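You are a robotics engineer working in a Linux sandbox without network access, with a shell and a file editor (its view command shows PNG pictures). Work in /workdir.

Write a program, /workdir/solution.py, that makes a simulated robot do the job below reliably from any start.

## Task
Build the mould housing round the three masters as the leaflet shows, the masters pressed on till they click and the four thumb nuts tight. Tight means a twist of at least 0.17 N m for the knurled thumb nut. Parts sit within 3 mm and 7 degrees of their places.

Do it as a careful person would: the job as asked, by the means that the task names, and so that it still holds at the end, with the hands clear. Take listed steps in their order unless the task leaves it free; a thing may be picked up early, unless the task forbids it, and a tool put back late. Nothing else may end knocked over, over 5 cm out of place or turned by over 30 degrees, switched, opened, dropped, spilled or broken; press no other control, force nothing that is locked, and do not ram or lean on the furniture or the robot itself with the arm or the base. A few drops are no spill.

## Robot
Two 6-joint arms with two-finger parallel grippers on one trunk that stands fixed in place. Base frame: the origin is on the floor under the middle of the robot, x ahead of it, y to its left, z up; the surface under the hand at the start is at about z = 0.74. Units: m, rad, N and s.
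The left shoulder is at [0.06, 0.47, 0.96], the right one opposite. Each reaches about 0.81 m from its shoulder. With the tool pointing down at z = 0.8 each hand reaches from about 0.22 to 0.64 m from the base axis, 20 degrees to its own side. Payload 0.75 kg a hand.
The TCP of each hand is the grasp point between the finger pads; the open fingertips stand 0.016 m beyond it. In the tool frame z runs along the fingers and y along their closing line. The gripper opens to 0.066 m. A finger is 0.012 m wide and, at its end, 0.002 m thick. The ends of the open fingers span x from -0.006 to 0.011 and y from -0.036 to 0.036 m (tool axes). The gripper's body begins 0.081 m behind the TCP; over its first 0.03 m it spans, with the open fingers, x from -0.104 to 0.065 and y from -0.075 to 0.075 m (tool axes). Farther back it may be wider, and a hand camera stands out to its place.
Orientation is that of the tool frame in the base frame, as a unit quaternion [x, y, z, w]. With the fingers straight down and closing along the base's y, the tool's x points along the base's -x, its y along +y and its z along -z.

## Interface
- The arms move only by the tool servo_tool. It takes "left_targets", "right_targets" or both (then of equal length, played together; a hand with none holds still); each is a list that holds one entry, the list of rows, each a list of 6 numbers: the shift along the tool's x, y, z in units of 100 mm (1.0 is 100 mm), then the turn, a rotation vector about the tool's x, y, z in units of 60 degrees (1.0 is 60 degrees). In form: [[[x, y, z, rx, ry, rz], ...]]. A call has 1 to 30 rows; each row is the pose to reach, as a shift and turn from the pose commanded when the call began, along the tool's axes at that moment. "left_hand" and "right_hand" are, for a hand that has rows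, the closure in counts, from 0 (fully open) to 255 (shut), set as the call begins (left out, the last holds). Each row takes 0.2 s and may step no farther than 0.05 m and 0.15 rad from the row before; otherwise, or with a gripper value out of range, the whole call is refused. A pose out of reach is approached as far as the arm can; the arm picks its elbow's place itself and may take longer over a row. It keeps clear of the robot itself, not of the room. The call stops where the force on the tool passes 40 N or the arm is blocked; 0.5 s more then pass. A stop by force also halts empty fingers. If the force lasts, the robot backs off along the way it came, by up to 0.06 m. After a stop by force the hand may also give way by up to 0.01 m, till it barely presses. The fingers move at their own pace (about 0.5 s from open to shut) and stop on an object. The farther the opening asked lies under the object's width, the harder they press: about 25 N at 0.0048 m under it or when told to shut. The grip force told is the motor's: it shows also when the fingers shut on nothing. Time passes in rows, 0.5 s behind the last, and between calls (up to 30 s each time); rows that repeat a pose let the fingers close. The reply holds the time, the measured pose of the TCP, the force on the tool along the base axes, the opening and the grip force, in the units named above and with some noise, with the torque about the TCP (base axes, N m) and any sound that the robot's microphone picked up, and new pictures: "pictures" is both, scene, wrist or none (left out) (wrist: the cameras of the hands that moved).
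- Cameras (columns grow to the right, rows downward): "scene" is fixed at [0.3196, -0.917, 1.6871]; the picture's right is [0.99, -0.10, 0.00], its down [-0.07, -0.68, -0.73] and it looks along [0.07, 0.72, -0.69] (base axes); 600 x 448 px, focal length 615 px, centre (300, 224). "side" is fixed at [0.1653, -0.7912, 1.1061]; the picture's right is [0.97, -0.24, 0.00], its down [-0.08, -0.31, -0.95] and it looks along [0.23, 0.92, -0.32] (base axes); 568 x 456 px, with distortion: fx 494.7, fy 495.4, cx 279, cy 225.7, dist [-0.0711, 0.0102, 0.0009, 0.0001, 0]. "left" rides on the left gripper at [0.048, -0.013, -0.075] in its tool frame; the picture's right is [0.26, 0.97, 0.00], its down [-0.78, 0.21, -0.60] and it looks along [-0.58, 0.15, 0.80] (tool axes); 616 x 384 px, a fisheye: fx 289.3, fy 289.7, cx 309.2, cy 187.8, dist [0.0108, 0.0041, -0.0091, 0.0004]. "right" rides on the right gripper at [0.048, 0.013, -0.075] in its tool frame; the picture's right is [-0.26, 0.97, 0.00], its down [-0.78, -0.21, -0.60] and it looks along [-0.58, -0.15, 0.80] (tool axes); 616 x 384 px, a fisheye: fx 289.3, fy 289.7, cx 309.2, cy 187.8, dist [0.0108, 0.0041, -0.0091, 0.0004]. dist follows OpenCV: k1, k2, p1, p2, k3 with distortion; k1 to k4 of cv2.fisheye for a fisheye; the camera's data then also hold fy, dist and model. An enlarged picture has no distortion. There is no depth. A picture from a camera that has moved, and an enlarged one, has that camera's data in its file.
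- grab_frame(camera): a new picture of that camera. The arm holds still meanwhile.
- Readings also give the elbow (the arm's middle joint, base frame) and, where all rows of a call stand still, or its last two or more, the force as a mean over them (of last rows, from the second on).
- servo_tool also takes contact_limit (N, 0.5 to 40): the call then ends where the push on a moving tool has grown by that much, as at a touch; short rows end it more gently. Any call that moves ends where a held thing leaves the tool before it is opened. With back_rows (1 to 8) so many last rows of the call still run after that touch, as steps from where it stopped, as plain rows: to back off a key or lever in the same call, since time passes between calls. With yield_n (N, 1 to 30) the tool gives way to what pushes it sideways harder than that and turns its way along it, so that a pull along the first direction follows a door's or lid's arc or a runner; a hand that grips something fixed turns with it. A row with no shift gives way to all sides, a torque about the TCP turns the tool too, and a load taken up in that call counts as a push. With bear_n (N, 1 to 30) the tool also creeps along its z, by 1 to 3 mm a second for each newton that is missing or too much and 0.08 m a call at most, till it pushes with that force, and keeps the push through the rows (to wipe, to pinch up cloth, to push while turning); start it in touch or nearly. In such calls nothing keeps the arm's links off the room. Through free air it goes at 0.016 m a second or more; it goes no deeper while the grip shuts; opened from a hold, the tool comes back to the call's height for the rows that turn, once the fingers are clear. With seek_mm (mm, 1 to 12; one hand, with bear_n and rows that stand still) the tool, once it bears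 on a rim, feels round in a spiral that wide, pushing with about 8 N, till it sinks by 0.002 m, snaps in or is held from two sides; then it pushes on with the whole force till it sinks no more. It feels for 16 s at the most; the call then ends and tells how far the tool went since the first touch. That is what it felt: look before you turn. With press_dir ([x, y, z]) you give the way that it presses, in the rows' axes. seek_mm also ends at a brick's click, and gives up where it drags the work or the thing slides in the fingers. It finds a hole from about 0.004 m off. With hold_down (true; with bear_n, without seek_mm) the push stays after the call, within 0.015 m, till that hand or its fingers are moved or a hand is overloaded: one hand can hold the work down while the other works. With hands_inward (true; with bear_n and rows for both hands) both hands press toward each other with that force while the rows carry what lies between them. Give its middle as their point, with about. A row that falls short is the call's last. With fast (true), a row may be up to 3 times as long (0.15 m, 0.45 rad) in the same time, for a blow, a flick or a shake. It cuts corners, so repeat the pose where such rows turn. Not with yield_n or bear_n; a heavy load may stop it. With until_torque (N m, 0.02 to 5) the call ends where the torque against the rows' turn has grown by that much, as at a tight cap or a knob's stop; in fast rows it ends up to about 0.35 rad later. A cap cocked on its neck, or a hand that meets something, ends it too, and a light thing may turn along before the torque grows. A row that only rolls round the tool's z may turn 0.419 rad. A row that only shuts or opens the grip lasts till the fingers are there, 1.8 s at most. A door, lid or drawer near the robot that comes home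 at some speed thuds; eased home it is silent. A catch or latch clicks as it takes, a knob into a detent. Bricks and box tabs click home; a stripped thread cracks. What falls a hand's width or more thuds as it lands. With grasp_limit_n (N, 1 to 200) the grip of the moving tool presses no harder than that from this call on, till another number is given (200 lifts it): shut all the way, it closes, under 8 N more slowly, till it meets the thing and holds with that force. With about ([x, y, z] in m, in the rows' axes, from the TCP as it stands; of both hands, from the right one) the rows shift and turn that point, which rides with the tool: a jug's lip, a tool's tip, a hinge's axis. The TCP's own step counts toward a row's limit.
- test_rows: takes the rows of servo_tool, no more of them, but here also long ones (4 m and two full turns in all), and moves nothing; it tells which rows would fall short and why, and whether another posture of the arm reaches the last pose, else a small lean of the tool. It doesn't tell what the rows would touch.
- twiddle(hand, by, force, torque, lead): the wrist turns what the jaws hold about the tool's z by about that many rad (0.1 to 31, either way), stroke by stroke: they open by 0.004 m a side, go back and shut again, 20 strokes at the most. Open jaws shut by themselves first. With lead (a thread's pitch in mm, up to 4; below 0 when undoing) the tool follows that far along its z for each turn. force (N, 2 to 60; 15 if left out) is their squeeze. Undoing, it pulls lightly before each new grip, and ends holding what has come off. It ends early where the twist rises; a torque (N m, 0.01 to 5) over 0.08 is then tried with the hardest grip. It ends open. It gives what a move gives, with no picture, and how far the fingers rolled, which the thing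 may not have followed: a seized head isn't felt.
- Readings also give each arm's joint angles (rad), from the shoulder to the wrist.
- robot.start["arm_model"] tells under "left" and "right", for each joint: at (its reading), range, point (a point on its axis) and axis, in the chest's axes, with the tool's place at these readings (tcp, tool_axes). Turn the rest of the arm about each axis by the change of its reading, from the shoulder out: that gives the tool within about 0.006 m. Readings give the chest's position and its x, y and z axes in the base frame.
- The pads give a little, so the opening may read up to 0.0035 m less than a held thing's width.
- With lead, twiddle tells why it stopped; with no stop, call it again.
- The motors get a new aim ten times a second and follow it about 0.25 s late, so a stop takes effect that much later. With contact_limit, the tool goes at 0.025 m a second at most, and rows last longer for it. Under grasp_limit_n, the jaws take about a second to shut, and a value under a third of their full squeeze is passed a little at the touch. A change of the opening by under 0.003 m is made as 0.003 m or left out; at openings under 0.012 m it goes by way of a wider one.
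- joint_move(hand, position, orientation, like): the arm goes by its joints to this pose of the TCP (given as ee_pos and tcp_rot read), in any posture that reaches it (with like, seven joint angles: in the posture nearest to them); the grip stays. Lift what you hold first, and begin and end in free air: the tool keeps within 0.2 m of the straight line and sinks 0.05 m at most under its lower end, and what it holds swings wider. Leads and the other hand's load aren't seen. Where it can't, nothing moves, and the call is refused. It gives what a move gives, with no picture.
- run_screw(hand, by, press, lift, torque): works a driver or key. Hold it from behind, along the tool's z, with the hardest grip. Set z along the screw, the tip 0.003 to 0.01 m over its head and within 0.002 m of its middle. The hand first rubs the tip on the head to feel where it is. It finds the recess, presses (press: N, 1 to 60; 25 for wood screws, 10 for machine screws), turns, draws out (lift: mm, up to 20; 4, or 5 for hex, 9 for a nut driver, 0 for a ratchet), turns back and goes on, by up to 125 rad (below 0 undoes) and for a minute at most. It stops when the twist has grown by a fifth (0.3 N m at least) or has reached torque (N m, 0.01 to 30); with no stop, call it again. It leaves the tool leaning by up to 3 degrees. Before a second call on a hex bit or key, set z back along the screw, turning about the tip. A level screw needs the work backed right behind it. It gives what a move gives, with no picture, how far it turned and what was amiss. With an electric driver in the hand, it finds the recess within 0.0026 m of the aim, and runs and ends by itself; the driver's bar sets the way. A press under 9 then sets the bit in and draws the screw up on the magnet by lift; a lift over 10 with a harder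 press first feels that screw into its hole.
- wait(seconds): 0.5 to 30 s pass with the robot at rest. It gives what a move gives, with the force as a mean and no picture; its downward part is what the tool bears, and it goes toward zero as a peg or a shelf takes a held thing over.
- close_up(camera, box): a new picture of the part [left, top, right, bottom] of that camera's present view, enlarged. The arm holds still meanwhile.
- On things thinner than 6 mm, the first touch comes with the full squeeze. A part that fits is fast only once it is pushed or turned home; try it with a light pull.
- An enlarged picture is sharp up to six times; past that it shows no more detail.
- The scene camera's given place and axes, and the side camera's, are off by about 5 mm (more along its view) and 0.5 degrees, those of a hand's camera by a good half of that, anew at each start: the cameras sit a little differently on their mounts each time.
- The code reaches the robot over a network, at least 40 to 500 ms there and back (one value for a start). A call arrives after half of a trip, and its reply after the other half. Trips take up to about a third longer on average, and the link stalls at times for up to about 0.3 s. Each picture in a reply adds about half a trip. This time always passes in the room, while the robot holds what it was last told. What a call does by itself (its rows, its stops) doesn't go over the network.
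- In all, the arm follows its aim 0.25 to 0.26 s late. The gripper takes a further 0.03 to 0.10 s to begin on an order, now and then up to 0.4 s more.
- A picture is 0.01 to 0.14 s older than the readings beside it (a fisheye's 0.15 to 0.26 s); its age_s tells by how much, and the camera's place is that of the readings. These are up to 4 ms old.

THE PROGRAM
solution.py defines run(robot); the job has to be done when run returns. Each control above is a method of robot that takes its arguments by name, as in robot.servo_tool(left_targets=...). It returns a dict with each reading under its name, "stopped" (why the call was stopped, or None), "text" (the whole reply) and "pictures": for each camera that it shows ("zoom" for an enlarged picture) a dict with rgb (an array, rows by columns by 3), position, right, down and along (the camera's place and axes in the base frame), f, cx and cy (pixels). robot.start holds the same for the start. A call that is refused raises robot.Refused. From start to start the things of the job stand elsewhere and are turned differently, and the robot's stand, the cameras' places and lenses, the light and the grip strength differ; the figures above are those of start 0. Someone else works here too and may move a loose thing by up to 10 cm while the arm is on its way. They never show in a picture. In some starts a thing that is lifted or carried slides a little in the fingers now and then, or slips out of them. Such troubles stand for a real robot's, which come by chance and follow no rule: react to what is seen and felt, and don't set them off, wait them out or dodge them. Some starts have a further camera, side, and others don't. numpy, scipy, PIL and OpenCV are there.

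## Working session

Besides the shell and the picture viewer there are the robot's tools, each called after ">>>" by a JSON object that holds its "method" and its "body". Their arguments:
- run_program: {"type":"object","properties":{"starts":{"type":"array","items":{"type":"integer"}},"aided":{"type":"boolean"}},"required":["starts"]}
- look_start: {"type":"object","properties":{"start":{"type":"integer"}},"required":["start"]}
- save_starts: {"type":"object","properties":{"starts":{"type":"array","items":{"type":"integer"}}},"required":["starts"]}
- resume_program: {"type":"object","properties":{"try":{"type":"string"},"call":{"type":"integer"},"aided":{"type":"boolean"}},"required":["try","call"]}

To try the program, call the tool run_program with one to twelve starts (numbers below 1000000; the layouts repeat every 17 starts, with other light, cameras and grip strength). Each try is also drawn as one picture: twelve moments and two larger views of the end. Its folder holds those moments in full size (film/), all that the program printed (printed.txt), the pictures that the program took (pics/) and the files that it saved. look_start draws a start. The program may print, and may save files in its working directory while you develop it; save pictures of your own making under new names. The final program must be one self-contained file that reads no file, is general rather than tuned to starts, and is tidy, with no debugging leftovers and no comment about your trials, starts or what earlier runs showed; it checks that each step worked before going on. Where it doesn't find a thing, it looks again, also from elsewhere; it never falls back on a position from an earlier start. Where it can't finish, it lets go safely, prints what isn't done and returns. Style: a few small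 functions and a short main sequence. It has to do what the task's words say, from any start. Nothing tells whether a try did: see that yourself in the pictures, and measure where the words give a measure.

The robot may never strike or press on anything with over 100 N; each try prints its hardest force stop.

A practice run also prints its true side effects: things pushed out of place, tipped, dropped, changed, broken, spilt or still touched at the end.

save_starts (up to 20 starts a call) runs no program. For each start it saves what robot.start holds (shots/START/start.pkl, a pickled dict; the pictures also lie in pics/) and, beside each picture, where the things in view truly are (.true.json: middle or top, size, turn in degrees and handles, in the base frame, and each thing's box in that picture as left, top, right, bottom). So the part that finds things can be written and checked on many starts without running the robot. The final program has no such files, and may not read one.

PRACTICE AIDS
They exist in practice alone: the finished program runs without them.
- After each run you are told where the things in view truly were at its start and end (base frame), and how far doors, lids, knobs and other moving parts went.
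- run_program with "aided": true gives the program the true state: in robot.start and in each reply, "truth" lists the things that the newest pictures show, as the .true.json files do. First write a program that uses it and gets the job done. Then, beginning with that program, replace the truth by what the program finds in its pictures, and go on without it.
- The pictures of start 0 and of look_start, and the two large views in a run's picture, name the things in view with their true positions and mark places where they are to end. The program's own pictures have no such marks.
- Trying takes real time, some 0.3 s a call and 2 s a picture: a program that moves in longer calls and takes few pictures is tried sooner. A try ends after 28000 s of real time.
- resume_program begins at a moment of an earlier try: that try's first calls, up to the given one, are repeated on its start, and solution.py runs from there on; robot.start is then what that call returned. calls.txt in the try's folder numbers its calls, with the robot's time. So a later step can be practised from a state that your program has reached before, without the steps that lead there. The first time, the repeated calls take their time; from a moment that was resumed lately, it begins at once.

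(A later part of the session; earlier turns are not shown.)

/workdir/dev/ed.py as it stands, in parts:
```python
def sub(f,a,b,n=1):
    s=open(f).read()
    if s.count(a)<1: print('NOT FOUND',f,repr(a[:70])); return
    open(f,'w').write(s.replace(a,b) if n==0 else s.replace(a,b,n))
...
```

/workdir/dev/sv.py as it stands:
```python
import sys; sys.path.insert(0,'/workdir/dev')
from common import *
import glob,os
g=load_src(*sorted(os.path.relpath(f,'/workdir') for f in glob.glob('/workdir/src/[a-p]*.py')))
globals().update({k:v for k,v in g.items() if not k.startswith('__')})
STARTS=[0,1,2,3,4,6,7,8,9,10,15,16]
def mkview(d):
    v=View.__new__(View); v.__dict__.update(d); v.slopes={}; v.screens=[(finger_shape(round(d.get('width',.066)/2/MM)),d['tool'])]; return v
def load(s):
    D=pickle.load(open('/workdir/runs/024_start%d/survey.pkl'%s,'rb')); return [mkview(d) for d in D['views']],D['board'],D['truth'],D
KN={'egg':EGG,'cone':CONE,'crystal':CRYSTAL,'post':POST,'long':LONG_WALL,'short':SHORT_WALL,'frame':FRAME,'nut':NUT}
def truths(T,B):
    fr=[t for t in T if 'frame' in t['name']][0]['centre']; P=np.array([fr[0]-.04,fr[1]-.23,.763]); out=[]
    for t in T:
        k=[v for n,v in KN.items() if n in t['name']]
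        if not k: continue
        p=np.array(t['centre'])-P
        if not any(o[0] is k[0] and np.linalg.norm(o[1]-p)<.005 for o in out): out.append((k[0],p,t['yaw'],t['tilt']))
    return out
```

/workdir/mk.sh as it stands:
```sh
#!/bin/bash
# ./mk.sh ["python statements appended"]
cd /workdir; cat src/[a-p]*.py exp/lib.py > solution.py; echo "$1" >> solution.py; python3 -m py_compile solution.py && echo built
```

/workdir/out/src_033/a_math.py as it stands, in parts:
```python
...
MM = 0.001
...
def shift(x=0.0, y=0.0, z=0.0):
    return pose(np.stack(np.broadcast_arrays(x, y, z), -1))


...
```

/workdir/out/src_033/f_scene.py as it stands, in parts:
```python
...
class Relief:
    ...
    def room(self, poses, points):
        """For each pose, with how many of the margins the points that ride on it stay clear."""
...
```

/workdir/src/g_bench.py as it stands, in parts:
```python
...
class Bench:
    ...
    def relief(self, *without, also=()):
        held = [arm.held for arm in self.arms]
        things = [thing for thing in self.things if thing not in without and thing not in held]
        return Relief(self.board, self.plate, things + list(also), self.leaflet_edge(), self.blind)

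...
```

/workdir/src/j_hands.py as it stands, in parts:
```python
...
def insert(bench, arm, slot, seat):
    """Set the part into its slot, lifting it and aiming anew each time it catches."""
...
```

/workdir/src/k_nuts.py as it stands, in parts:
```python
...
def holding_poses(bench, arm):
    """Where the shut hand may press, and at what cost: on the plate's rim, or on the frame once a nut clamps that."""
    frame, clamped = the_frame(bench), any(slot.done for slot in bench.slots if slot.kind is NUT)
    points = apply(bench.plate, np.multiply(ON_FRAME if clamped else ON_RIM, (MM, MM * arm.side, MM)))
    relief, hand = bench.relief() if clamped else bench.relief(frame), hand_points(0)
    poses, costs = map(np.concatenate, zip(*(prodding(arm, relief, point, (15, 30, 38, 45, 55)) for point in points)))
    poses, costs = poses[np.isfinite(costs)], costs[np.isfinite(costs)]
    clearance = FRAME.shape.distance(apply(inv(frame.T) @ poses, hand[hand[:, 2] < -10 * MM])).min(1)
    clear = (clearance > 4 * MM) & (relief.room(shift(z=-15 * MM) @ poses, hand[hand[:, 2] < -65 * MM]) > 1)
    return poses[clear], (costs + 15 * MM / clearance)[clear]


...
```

```bash
cd /workdir && time python3 dev/t_fake.py 0 10 2>&1 | tail -30; cat exp/lib.py
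```

```text
0 slot 11 calls 477 time 695
   unveil 5   nut right span 117 pace 9 turned 2277 time 196
   unveil 25   nut left span 167 pace 23 turned 2282 time 103
   unveil 5   nut right span 167 pace 23 turned 2284 time 104
   unveil 25   nut left span 167 pace 23 turned 2291 time 93
0 slot 15 calls 838 time 1469
10 slot 11 calls 491 time 762
   unveil 30   nut right span 32 pace 8 turned 2275 time 411
   unveil 25   nut left span 112 pace 9 turned 2277 time 197
   unveil 0   nut right span 82 pace 8 turned 2288 time 235
   unveil 5   nut left span 167 pace 23 turned 2282 time 95
10 slot 15 calls 1068 time 1973
peak MB 196.372 now 176.748 :	  128040 kB
RssFile:


import pickle, time, os, traceback
np.set_printoptions(precision=1,suppress=True,linewidth=200)
KINDS={'egg':EGG,'cone':CONE,'crystal':CRYSTAL,'post':POST,'long':LONG_WALL,'short':SHORT_WALL,'frame':FRAME,'nut':NUT}
def v6(T): return to_vector(T)*([1000]*3+[1/DEG]*3)
class Counted:
    def __init__(s,robot,n=0): s.r,s.n,s.start,s.Refused=robot,n,robot.start,robot.Refused; s.t=robot.start['time']; s.truth=None
    def __getattr__(s,k):
        f=getattr(s.r,k)
        def g(**kw):
            s.n+=1; r=f(**kw); s.t=r.get('time',s.t)
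            if r.get('stopped'): log('   STOP',k,r['stopped'],[l for l in r['text'].split('\n') if not l.startswith(('left_','right_','chest','time','left joints','right joints'))])
            for l in r['text'].split('\n'):
                if l.startswith('heard'): log('   ',l)
            return r
        return g
BENCH=[None]; _init=Bench.__init__
def init(self,robot): _init(self,robot); BENCH[0]=self
Bench.__init__=init
ROB=[None]; LOG=open('log.txt','w',buffering=1)
def log(*a): print('[%d %.0f]'%(ROB[0].n,ROB[0].t),*a,file=LOG)
def save_state(bench,slots,f):
    pickle.dump(dict(n=bench.robot.n,plate=bench.plate,droop=[a.droop for a in bench.arms],mounts=[(a.mount,a.bias) for a in bench.arms],cal=(bench.calibration.x,bench.calibration.eyes,bench.calibration.sightings),arms=[(a.errors,a.eye,a.aim,a.hold,bench.things.index(a.held) if a.held else None) for a in bench.arms],
      things=[(t.kind.name,t.T,None if t.slot is None else slots.index(t.slot)) for t in bench.things],slots=[(s.T,s.done) for s in slots],pics={k:v for k,v in bench.robot.start['pictures'].items() if k in('left','right')}),open(f,'wb'))
def load_state(robot,f):
    S=pickle.load(open(f,'rb')); robot.start['pictures']=S['pics']; robot.n=S.get('n',0); b=Bench(robot); b.blind=False; slots=b.slots
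    b.calibration=Calibration(b.arms,np.eye(4)); b.calibration.x,b.calibration.eyes,b.calibration.sightings=S['cal']
    b.board=b.calibration.plate; b.plate=S.get('plate',b.board)
    for s,(T,d) in zip(slots,S.get('slots',[])): s.T,s.done=T,d
    for a,d in zip(b.arms,S.get('droop',[])): a.droop=d
    for a,d in zip(b.arms,S.get('mounts',[])): a.mount,a.bias=d
    for n,T,sl in S['things']:
        t=Thing([k for k in KINDS.values() if k.name==n][0],T); b.things.append(t)
        if sl is not None: t.slot=slots[sl]; slots[sl].thing=t
    for a,(e,eye,aim,hold,k) in zip(b.arms,S['arms']): a.errors,a.eye,a.aim,a.hold=e,eye,aim,hold; a.held=None if k is None else b.things[k]; a.adrift=False
    return b,slots
NS=[0]
def snap(view,items=(),tag=''):
    im=view.rgb[...,::-1].copy()
    for k,(shape,T) in enumerate(items):
        e,at,n=visible_edges(view,shape,T,[x for x in items if x[1] is not T],limit=1500)
        for p in at: cv2.circle(im,(int(p[0]*16),int(p[1]*16)),10,[(255,0,255),(0,255,255),(255,255,0)][k%3],-1,cv2.LINE_AA,4)
    cv2.putText(im,tag,(5,18),0,.6,(0,0,255),2); NS[0]+=1; cv2.imwrite('s%03d.jpg'%NS[0],im)
def rel(bench,T):
    R=inv(bench.board)@T; return np.r_[R[:3,3]*1000,np.arccos(np.clip(R[2,2],-1,1))/DEG,np.arctan2(*(R[1::-1,2] if abs(R[2,2])<.9 else R[1::-1,0]))/DEG]
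def err(arm,T): return np.r_[(arm.tool[:3,3]-T[:3,3])*1000,v6(arm.tool@inv(T))[3:]]
def truth(bench,thing):
    tr=bench.robot.grab_frame(camera='scene').get('truth') or []
    key=[n for n,v in KINDS.items() if v is thing.kind][0]; c=[t for t in tr if key in t['name']]
    if not c: return None
    P=np.round((bench.board[:3,3]-(.47,.04,.763))/.05)*.05+(.47,.04,.763)
    t=min(c,key=lambda t:np.linalg.norm(t['centre']-P-rel(bench,thing.T)[:3]*MM))
    return np.r_[(t['centre']-P)*1000,t['tilt'],t['yaw']]
OBS=[]
def keep(view): return {k:v for k,v in vars(view).items() if k not in('screens','slopes')}
def debug_fit(bench,arm,view,thing,fit):
    tag='%d %s %s'%(NS[0]+1,thing.kind.name,'held' if arm.held is thing else '')
    snap(view,[(thing.kind.shape,fit.T)],tag); log('  ',tag,'fit',rel(bench,fit.T),'sup %.2f'%fit.support,fit.count,'change',v6(inv(thing.T)@fit.T))
    pickle.dump(dict(kind=thing.kind.name,T=fit.T,T0=thing.T,held=arm.held is thing,view=keep(view),width=arm.width,tool=arm.tool,plate=bench.plate,things=[(t.kind.name,t.T) for t in bench.things if t is not thing],board=bench.board),open('o%03d.pkl'%NS[0],'wb'))
def debug_plate(bench,view,fit,covers,shape):
    sc=view.screens; view.screens=sc+covers; snap(view,[(shape,fit.T)],'%d plate'%(NS[0]+1)); view.screens=sc; log('  ',NS[0],'plate' if shape is PLATE else 'byframe',rel(bench,fit.T),'sup %.2f'%fit.support,fit.count)
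def debug_step(ap,tag): (steplog if tag=='regrip' else log)('    %s h %.1f stray %.2f load %.1f w %.1f'%(tag,ap.height*1000,ap.stray*1000,ap.arm.load,ap.arm.width*1000))
STEPS=open('steps.txt','w',buffering=1)
def steplog(s): print('[%d]'%ROB[0].n,s,file=STEPS)
_step=Approach.step
def step(self,rise,gain=.6):
    _step(self,rise,gain); a=self.arm; steplog('%s dz %.1f h %.1f miss %s rot %s load %.1f w %.1f'%(a.name[0],rise*1000,self.height*1000,(apply(a.tool,self.focus)-apply(self.goal,self.focus))[:2]*1000,v6(a.tool@inv(self.goal))[3:],a.load,a.width*1000))
Approach.step=step
def debug_turn(s):
    a=s.arm; r=a.reply; M=np.array(r[a.name+'_moment']); o=s.bench.other(a).name
    steplog('   turn %.0f at %.0f %s Mv %.2f w %.1f ff %.0f F %s hold %.0f'%(s.slot.turned/DEG,s.at/DEG,err(a,s.pose(s.at)),M[2],a.width*1000,r[a.name+'_finger_force'],np.array(r[a.name+'_force']),r[o+'_force'][2]))
def debug_wrench(s,tw): log('   TIGHT idle %.3f:'%np.median(s.idle),' '.join('%.0f'%(100*t) for t in tw),'turned %.0f'%(s.slot.turned/DEG),s.arm.name,'span %.0f'%(s.span/DEG),'lean %.0f'%(np.arccos(min(-s.first[2,2],1))/DEG))
def debug_stock(bench,survey):
    log('STOCK',len(survey.views),'views; missing',[(k.name,missing(bench,k)) for k in KIT if missing(bench,k)],'cpu %.0f'%time.process_time())
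    log('   '+'; '.join('%s %s'%(t.kind.name,rel(bench,t.T).round().astype(int).tolist()) for t in bench.things if t.slot is None))
    pickle.dump(dict(views=[keep(w)|dict(tool=w.screens[0][1]) for w in survey.views],board=bench.board,plate=bench.plate,things=[(t.kind.name,t.T,t.slot is not None) for t in bench.things]),open('survey%d.pkl'%bench.robot.n,'wb'))
def debug_plan(thing,cost,arm,skew,like,number): log(' plan',thing.kind.name,rel(BENCH[0],thing.T).round(),'skew %.0f'%(skew/DEG) if skew else '','cost %.1f'%cost,arm.name,'angle %.0f w %.0f'%(np.arccos(-thing.kind.grasps[number][2,2])/DEG,thing.kind.widths[number]/MM),'cpu %.0f'%time.process_time())
def debug_move(arm,move,goal): goal=goal[0] if move=='pass' else goal; log('  ',move,arm.name,'lean %.0f'%(np.arccos(np.clip(-(goal@inv(arm.hold))[2,2],-1,1))/DEG),v6(goal)[:3])
def debug_trouble(bench):
    log('TROUBLE',' < '.join('%s:%d'%(f.name,f.lineno) for f in traceback.extract_tb(sys.exc_info()[2])[::-1]),sys.exc_info()[1]); TROUBLES.append(1)
    if len(TROUBLES)>MAXTROUBLE: raise SystemError('enough')
import sys
TROUBLES=[]; MAXTROUBLE=8; RESUME=None; LAST=99
def run(robot):
    robot=ROB[0]=Counted(robot); k=-1
    try:
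        if RESUME: bench,slots=load_state(robot,'/workdir/runs/'+RESUME.replace('#',os.getcwd().split('start')[-1].split('_')[0].split('/')[0]))
        else:
            bench=Bench(robot); slots=bench.slots; persist(bench,get_ready,tries=3); C=bench.calibration; log('plate',v6(bench.plate),'res %.2f'%np.std(C.misses(C.x)[31:]))
        for k,slot in enumerate(slots):
            if k>LAST: break
            if slot.done: continue
            save_state(bench,slots,'state%d.pkl'%k); log('=== slot',k,slot.kind.name)
            persist(bench,fill,slot)
        save_state(bench,slots,'state%d.pkl'%(k+(k<=LAST)))
        persist(bench,free_hands,tries=2); log('DONE'); print('DONE')
    except (Trouble,SystemError) as e:
        log('GAVE UP',e); print('GAVE UP at',k)
        with contextlib.suppress(Trouble): free_hands(bench)
    print('calls',robot.n,'time %.0f'%robot.t,'cpu %.0f'%time.process_time())
real	1m36.492s
user	1m56.562s
sys	0m0.964s
```

```bash
cd /workdir && cat src/h_plan.py | sed -n 1,75p; cat src/f_scene.py; python3 /tmp/h.py
```

```text
# ---------------------------------------------------------------- choosing grasps and regrasps

REGRASP, SPARE, SKEWS = 4.0, 6 * MM, np.array([0, -12, 12]) * DEG


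class Slot:
    """Where a part has to go, in the plate's axes; it engages at entry above that, and may slide the last bit by itself."""

    def __init__(self, kind, x, y, z, entry, yaw=0):
        self.kind, self.T, self.entry = kind, shift(x * MM, y * MM, z * MM) @ rot_z(yaw * DEG), entry * MM
        self.slide = 16 * MM if entry > 40 else 0
        self.thing, self.done, self.turned = None, False, 0


def sits(bench, thing, slot):
    """Whether a part is in a slot, to judge by its last sighting; it may be lower, as a nut is along its thread."""
    offset = apply(inv(bench.plate), thing.T[:3, 3]) - slot.T[:3, 3]
    offset[2] -= np.clip(offset[2], -5 * MM, 0)
    return np.linalg.norm(offset) < 4 * MM and gap(thing.T @ thing.kind.likes, bench.plate @ slot.T)[1].min() < 10 * DEG


def strain(arm, relief, poses, widths, rise=30 * MM, short=0):
    """How awkward tool poses are for an arm; infinite where it cannot get within short of them or would touch something."""
    costs = np.full(poses.shape[:-2], np.inf)
    halves = np.broadcast_to(np.round((widths / 2 + SPARE) / MM).astype(int), costs.shape)
    for half in np.unique(halves):
        fit = (halves == half) & (abs(poses[..., 2, 1]) < 0.55) & (poses[..., 2, 2] < -0.3)
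        if fit.any():
            slack = np.minimum(arm.slack(shift(z=short) @ poses[fit]), arm.slack(shift(z=rise) @ poses[fit]))
            fit[fit] = slack > 0.03
            room = relief.room(poses[fit], hand_points(int(half)))
            steep = np.maximum(poses[fit][:, 2, 2] + 0.7, 0) + poses[fit][:, 2, 1] ** 2
            stretch = 0.25 / (arm.joints(poses[fit])[:, 2] - 0.2) ** 2
            lacking = np.maximum(0.03 - arm.slack(poses[fit]), 0) if short else 0
            costs[fit] = 0.05 / slack[slack > 0.03] + stretch + np.array([np.inf, 3, 0.7, 0])[room] + 8 * steep + 200 * lacking
            for T in arm.unlucky:
                costs[fit] += 1.5 * (np.dot((12, 3), gap(T, poses[fit])) < 1.5)
    return costs


def standing(thing):
    return abs(thing.T[2, 2]) > 0.7


def skewed(thing, poses, angle):
    """Tool poses turned so that the part turns to suit as the fingers shut: a wall tips in its rack, others swivel."""
    if thing.kind in WALLS and standing(thing):
        return about(thing.T[:3, 3] - 17 * MM * UP, turn(np.multiply.outer(angle / 2, thing.T[:3, 1]))) @ poses
    return about(apply(poses, PINCH), rot_z(angle)) @ poses


def pick_costs(bench, relief, thing):
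    """The cost of taking a part as it lies, by arm, skew, like of the part and grasp."""
    kind = thing.kind
    poses = skewed(thing, (thing.T @ kind.likes)[:, None] @ kind.grasps, SKEWS[:, None, None])
    costs = np.array([strain(arm, relief, poses, kind.widths) for arm in bench.arms])
    return costs + 2 * (1 + poses[..., 2, 2]) + kind.risks + 10 * abs(SKEWS)[:, None, None]


def free_spots(bench, relief, shun=None, count=9):
    """Level places, well apart and far from everything, where a part may be put down."""
    x, y = np.mgrid[-165:100:10, -305:306:10].reshape(2, -1) * MM
    grid = np.ix_(*(low + np.arange(n) * MM for low, n in zip(relief.LOW, relief.SIZE)))
    free = cv2.distanceTransform(np.uint8(relief.heights < ground_height(*grid) + 2 * MM), cv2.DIST_L2, 3)
    places = np.c_[x, y, ground_height(x, y)]
    clearance = free[relief.cells(places)] * MM
    merit = np.where(clearance > 35 * MM, np.minimum(clearance, 0.06) - 0.08 * abs(y) - 0.2 * abs(x + 0.145), -np.inf)
    if shun is not None:
        merit[np.linalg.norm(apply(bench.board, places) - shun[:3, 3], axis=1) < 0.11] = -np.inf
    spots = []
    while len(spots) < count and merit.max() > -np.inf:
        spots.append(places[merit.argmax()])
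        merit[np.linalg.norm(places - spots[-1], axis=1) < 55 * MM] = -np.inf


# ---------------------------------------------------------------- the scene and what may hit what

BOARD, TABLE_EDGE, LEAFLET_EDGE = (-185, 115, 340), -225, 160
RACKS = [(SHORT_WALL, -85), (SHORT_WALL, -30), (LONG_WALL, 25), (LONG_WALL, 80)]
RACK_Y, FRAME_REST = -225, (40, 230)
HOMES = [(FRAME, shift(*np.array([*FRAME_REST, 3]) * MM))] + [(kind, shift(x * MM, RACK_Y * MM, 10 * MM)) for kind, x in RACKS]
TALLEST, LOOSE_TOP = 70 * MM, 48 * MM
STAND_FRONT, STAND_TOP = 0.183, 0.846


def fittings_shape():
    """The wooden blocks that hold the walls and the rails under the frame, in the plate's axes."""
    blocks = [prism(oblong(4.7, 5.8), -BOARD_DEPTH, 0, (x + 7.2 * a, RACK_Y + 0.72 * b * kind.half[1] / MM))
              for kind, x in RACKS for a in (1, -1) for b in (1, -1)]
    rails = [prism(oblong(60, 6), -BOARD_DEPTH, 0, np.add(FRAME_REST, (0, y))) for y in (40, -40)]
    return Shape([], blocks + rails)


FITTINGS = fittings_shape()
STUD_GUARDS = Shape([], [prism(circle(6, 12), STUD_TOP - 1, STUD_TOP, at) for at in STUDS])


class Thing:
    def __init__(self, kind, T):
        self.kind, self.T, self.slot = kind, T, None

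    @property
    def corners(self):
        return apply(self.T, self.kind.shape.corners)


def ground_height(x, y):
    """Height of the board or the table at places given in the plate's axes."""
    on_board = (x > BOARD[0] * MM) & (x < BOARD[1] * MM) & (abs(y) < BOARD[2] * MM)
    return -np.where(on_board, BOARD_DEPTH, TABLE_DEPTH) * MM


class Relief:
    """A height map of everything in the way, widened by each of a few margins."""

    LOW, SIZE, MARGINS = np.array([-0.45, -0.6]), (850, 1200), (1, 3, 7)

    def __init__(self, board, plate, things, leaflet_edge, blind):
        self.back = inv(board)
        x, y = np.ix_(*(low + np.arange(n) * MM for low, n in zip(self.LOW, self.SIZE)))
        self.heights = np.float32(ground_height(x, y))
        for shape, T in [(PLATE, plate), (FITTINGS, board)] + [(thing.kind.shape, thing.T) for thing in things]:
            self.stamp(apply(self.back @ T, shape.skin(0.7 * MM)))
        self.ground = self.heights.copy()
        self.stamp(apply(self.back @ plate, STUD_GUARDS.skin(0.7 * MM)))
        if blind:
            self.heights[:] = TALLEST + 20 * MM
        stand = board[0, 0] * x + board[0, 1] * y + board[0, 3] < STAND_FRONT
        self.heights[stand] = np.maximum(self.heights[stand], STAND_TOP - board[2, 3])
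        self.heights = np.maximum(self.heights, np.float32(2.5 * (x - np.interp(y, *leaflet_edge)) - TABLE_DEPTH * MM))
        discs = [cv2.getStructuringElement(cv2.MORPH_ELLIPSE, (2 * m + 1,) * 2) for m in self.MARGINS]
        self.maps = [cv2.dilate(self.heights, disc) for disc in discs]

    def cells(self, points):
        cells = ((points[..., :2] - self.LOW) / MM + 0.5).astype(np.int32)
        return np.clip(cells[..., 0], 0, self.SIZE[0] - 1), np.clip(cells[..., 1], 0, self.SIZE[1] - 1)

    def stamp(self, points):
        np.maximum.at(self.heights, self.cells(points), np.float32(points[:, 2]))

    def dropped(self, shape, T):
        """A pose moved up or down till the shape lies on what is under it."""
        points = apply(self.back @ T, shape.skin(3 * MM))
        return shift(z=np.sort(self.ground[self.cells(points)] - points[:, 2])[-4]) @ T

    def room(self, poses, points):
        """For each pose, with how many of the margins the points that ride on it stay clear."""
        levels, points = [np.zeros(0, int)], np.float32(points)
        for k in range(0, len(poses), 200):
            moved = apply(np.float32(self.back @ poses[k:k + 200]), points)
            which, low = np.nonzero((moved[..., 2] < TALLEST + 21 * MM) | (moved[..., 0] > LEAFLET_EDGE * MM))
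            cells, height = self.cells(moved[which, low]), moved[which, low, 2]
            levels.append(sum(np.bincount(which, height <= heights[cells], len(moved)) == 0 for heights in self.maps))
        return np.concatenate(levels)


@functools.cache
def hand_points(half_opening):
    """Points on the hand, those of the palm set out a little, and between fingers that are wide apart."""
    palm = [solid.skin(step * MM) for solid, step in zip(PALM.solids, (10, 8, 10, 30))]
    palm = [points + 3 * MM * unit(points - solid.middle) for points, solid in zip(palm, PALM.solids)]
    fingers = [solid.skin(step * MM) for solid, step in zip(finger_shape(half_opening).solids, (4, 8, 12) * 2)]
    gaps = [block((-x, x), (0,), (z,)) for x, z in ((16, -25), (23, -41), (30, -58)) if half_opening > 14]
    return np.concatenate(fingers + gaps + palm)
(0.47, 0.04) [ 45. -75.] span 117 lean 35 | n 48 33 tip [-56.  42.   3.] low [-205.   82.   -1.] lean 45 head -15 armhead -48 cam 0.7 cost 5.4 spare 23 clr 11 back room [1] sl 0.35 3.6s
(0.47, 0.04) [45. 75.] span 167 lean 0 | n 103 37 tip [  0. -72.  54.] low [ -2. -75.  51.] lean 38 head 60 armhead 47 cam 0.6 cost 2.6 spare 13 clr 15 back room [3] sl 0.16 1.0s
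(0.47, 0.04) [-45. -75.] span 167 lean 0 | n 163 31 tip [ 0. 72. 54.] low [-77. 205.  50.] lean 45 head -60 armhead -41 cam 0.7 cost 3.7 spare 12 clr 11 back room [3] sl 0.14 1.1s
(0.47, 0.04) [-45.  75.] span 167 lean 0 | n 98 26 tip [ -0. -72.  54.] low [ -40. -221.   50.] lean 45 head 75 armhead 46 cam 0.7 cost 4.2 spare 17 clr 12 back room [3] sl 0.32 1.0s
(0.52, 0.14) [ 45. -75.] span 38 lean 48 | n 47 42 tip [-56.  42.   3.] low [-205.   82.   -1.] lean 45 head -15 armhead -36 cam 0.7 cost 4.4 spare 35 clr 11 back room [3] sl 0.22 0.5s
(0.52, 0.14) [45. 75.] span 167 lean 0 | n 26 19 tip [ -0. -72.  54.] low [ -77. -205.   50.] lean 45 head 60 armhead 49 cam 0.7 cost 3.0 spare 26 clr 11 back room [3] sl 0.19 0.5s
(0.52, 0.14) [-45. -75.] span 80 lean 42 | n 175 125 tip [-0. 72. 54.] low [ 3. 76. 54.] lean 0 head 60 armhead -29 cam -0.0 cost 0.9 spare 26 clr 29 back room [3] sl 0.55 1.0s
(0.52, 0.14) [-45.  75.] span 167 lean 0 | n 24 10 tip [ -0. -72.  54.] low [ -77. -205.   50.] lean 45 head 60 armhead 49 cam 0.7 cost 3.0 spare 13 clr 11 back room [3] sl 0.19 0.5s
(0.52, 0.04) [ 45. -75.] span 90 lean 42 | n 48 29 tip [-56.  42.   3.] low [-205.   82.   -1.] lean 45 head -15 armhead -45 cam 0.7 cost 5.1 spare 19 clr 11 back room [3] sl 0.29 0.6s
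(0.52, 0.04) [45. 75.] span 115 lean 25 | n 76 47 tip [ -0. -72.  54.] low [ -3. -75.  51.] lean 38 head 45 armhead 44 cam -0.6 cost 1.4 spare 13 clr 18 back room [3] sl 0.18 0.7s
(0.52, 0.04) [-45. -75.] span 138 lean 25 | n 138 48 tip [-0. 72. 54.] low [-1. 76. 52.] lean 30 head -75 armhead -37 cam 0.5 cost 3.5 spare 31 clr 18 back room [3] sl 0.59 0.9s
(0.52, 0.04) [-45.  75.] span 167 lean 0 | n 72 21 tip [ -0. -72.  54.] low [ -77. -205.   50.] lean 45 head 60 armhead 43 cam 0.7 cost 3.5 spare 12 clr 11 back room [3] sl 0.14 0.7s
(0.47, 0.09) [ 45. -75.] span 90 lean 42 | n 48 30 tip [-56.  42.   3.] low [-205.   82.   -1.] lean 45 head -15 armhead -44 cam 0.7 cost 5.1 spare 21 clr 11 back room [1] sl 0.32 0.6s
(0.47, 0.09) [45. 75.] span 167 lean 0 | n 72 32 tip [  0. -72.  54.] low [ -2. -75.  51.] lean 38 head 60 armhead 50 cam 0.6 cost 2.3 spare 18 clr 15 back room [3] sl 0.21 0.7s
(0.47, 0.09) [-45. -75.] span 128 lean 25 | n 176 74 tip [-0. 72. 54.] low [-2. 76. 52.] lean 30 head -60 armhead -36 cam 0.5 cost 2.7 spare 27 clr 18 back room [3] sl 0.31 1.2s
(0.47, 0.09) [-45.  75.] span 167 lean 0 | n 68 19 tip [ -0. -72.  54.] low [ -40. -221.   50.] lean 45 head 75 armhead 49 cam 0.7 cost 4.0 spare 18 clr 12 back room [3] sl 0.30 0.7s
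(0.57, 0.09) [ 45. -75.] span 32 lean 48 | n 47 42 tip [-56.  42.   3.] low [-205.   82.   -1.] lean 45 head -15 armhead -37 cam 0.7 cost 4.6 spare 35 clr 11 back room [3] sl 0.18 0.5s
(0.57, 0.09) [45. 75.] span 112 lean 35 | n 29 24 tip [  0. -72.  54.] low [ -2. -75.  50.] lean 45 head 45 armhead 44 cam -0.7 cost 1.8 spare 23 clr 15 back room [3] sl 0.15 0.4s
(0.57, 0.09) [-45. -75.] span 82 lean 42 | n 110 69 tip [ 0. 72. 54.] low [-4. 74. 52.] lean 30 head -30 armhead -31 cam -0.5 cost 1.1 spare 13 clr 21 back room [3] sl 0.35 0.6s
(0.57, 0.09) [-45.  75.] span 167 lean 0 | n 26 9 tip [ -0. -72.  54.] low [ -77. -205.   50.] lean 45 head 60 armhead 43 cam 0.7 cost 3.5 spare 11 clr 11 back room [3] sl 0.27 0.4s
(0.573, 0.08) [ 45. -75.] span 40 lean 48 | n 48 41 tip [-56.  42.   3.] low [-205.   82.   -1.] lean 45 head -15 armhead -38 cam 0.7 cost 4.7 spare 25 clr 11 back room [3] sl 0.18 0.4s
(0.573, 0.08) [45. 75.] span 105 lean 35 | n 35 28 tip [  0. -72.  54.] low [ -2. -75.  50.] lean 45 head 45 armhead 43 cam -0.7 cost 1.8 spare 23 clr 15 back room [3] sl 0.14 0.3s
(0.573, 0.08) [-45. -75.] span 90 lean 42 | n 102 57 tip [ 0. 72. 54.] low [-1. 77. 53.] lean 15 head -75 armhead -31 cam 0.3 cost 2.7 spare 34 clr 24 back room [3] sl 0.43 0.5s
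(0.573, 0.08) [-45.  75.] span 167 lean 0 | n 32 11 tip [ -0. -72.  54.] low [ -77. -205.   50.] lean 45 head 60 armhead 43 cam 0.7 cost 3.5 spare 11 clr 11 back room [3] sl 0.27 0.5s
```

```bash
cd /workdir && python3 - <<'E'
import sys; sys.path.insert(0,'dev')
from ed import *
sub('src/k_nuts.py',"""    clear = (clearance > 4 * MM) & (relief.room(shift(z=-15 * MM) @ poses, hand[hand[:, 2] < -65 * MM]) > 1)
""","""    room = np.minimum(relief.room(shift(z=-15 * MM) @ poses, hand[hand[:, 2] < -65 * MM]), relief.room(poses @ shift(z=-40 * MM), hand))
    clear = (clearance > 4 * MM) & (room > 1)
""")
E
python3 /tmp/h.py | grep -- '45. -75.\] span' | grep -v '\[-45'
```

```text
(0.47, 0.04) [ 45. -75.] span 117 lean 35 | n 42 27 tip [-12.  86.   3.] low [-12.  90.  -0.] lean 38 head -90 armhead -40 cam 0.6 cost 6.1 spare 40 clr 10 back room [3] sl 0.55 2.9s
(0.52, 0.14) [ 45. -75.] span 38 lean 48 | n 47 42 tip [-56.  42.   3.] low [-205.   82.   -1.] lean 45 head -15 armhead -36 cam 0.7 cost 4.4 spare 35 clr 11 back room [3] sl 0.22 0.5s
(0.52, 0.04) [ 45. -75.] span 90 lean 42 | n 48 29 tip [-56.  42.   3.] low [-205.   82.   -1.] lean 45 head -15 armhead -45 cam 0.7 cost 5.1 spare 19 clr 11 back room [3] sl 0.29 0.5s
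(0.47, 0.09) [ 45. -75.] span 90 lean 42 | n 42 26 tip [-12.  86.   3.] low [-12.  90.  -0.] lean 38 head -90 armhead -35 cam 0.6 cost 6.3 spare 40 clr 10 back room [3] sl 0.59 0.5s
(0.57, 0.09) [ 45. -75.] span 32 lean 48 | n 47 42 tip [-56.  42.   3.] low [-205.   82.   -1.] lean 45 head -15 armhead -37 cam 0.7 cost 4.6 spare 35 clr 11 back room [3] sl 0.18 0.6s
(0.573, 0.08) [ 45. -75.] span 40 lean 48 | n 48 41 tip [-56.  42.   3.] low [-205.   82.   -1.] lean 45 head -15 armhead -38 cam 0.7 cost 4.7 spare 25 clr 11 back room [3] sl 0.18 0.4s
```

```bash
cd /workdir && ./mk.sh "MAXTROUBLE=12" && rm -rf out/src_035 && cp -r src out/src_035 && cp solution.py out/solution_035.py
df -h /workdir | tail -1; du -sh runs
```

```text
built
/dev/vda        252G   15G   67G  19% /
14G	runs
```

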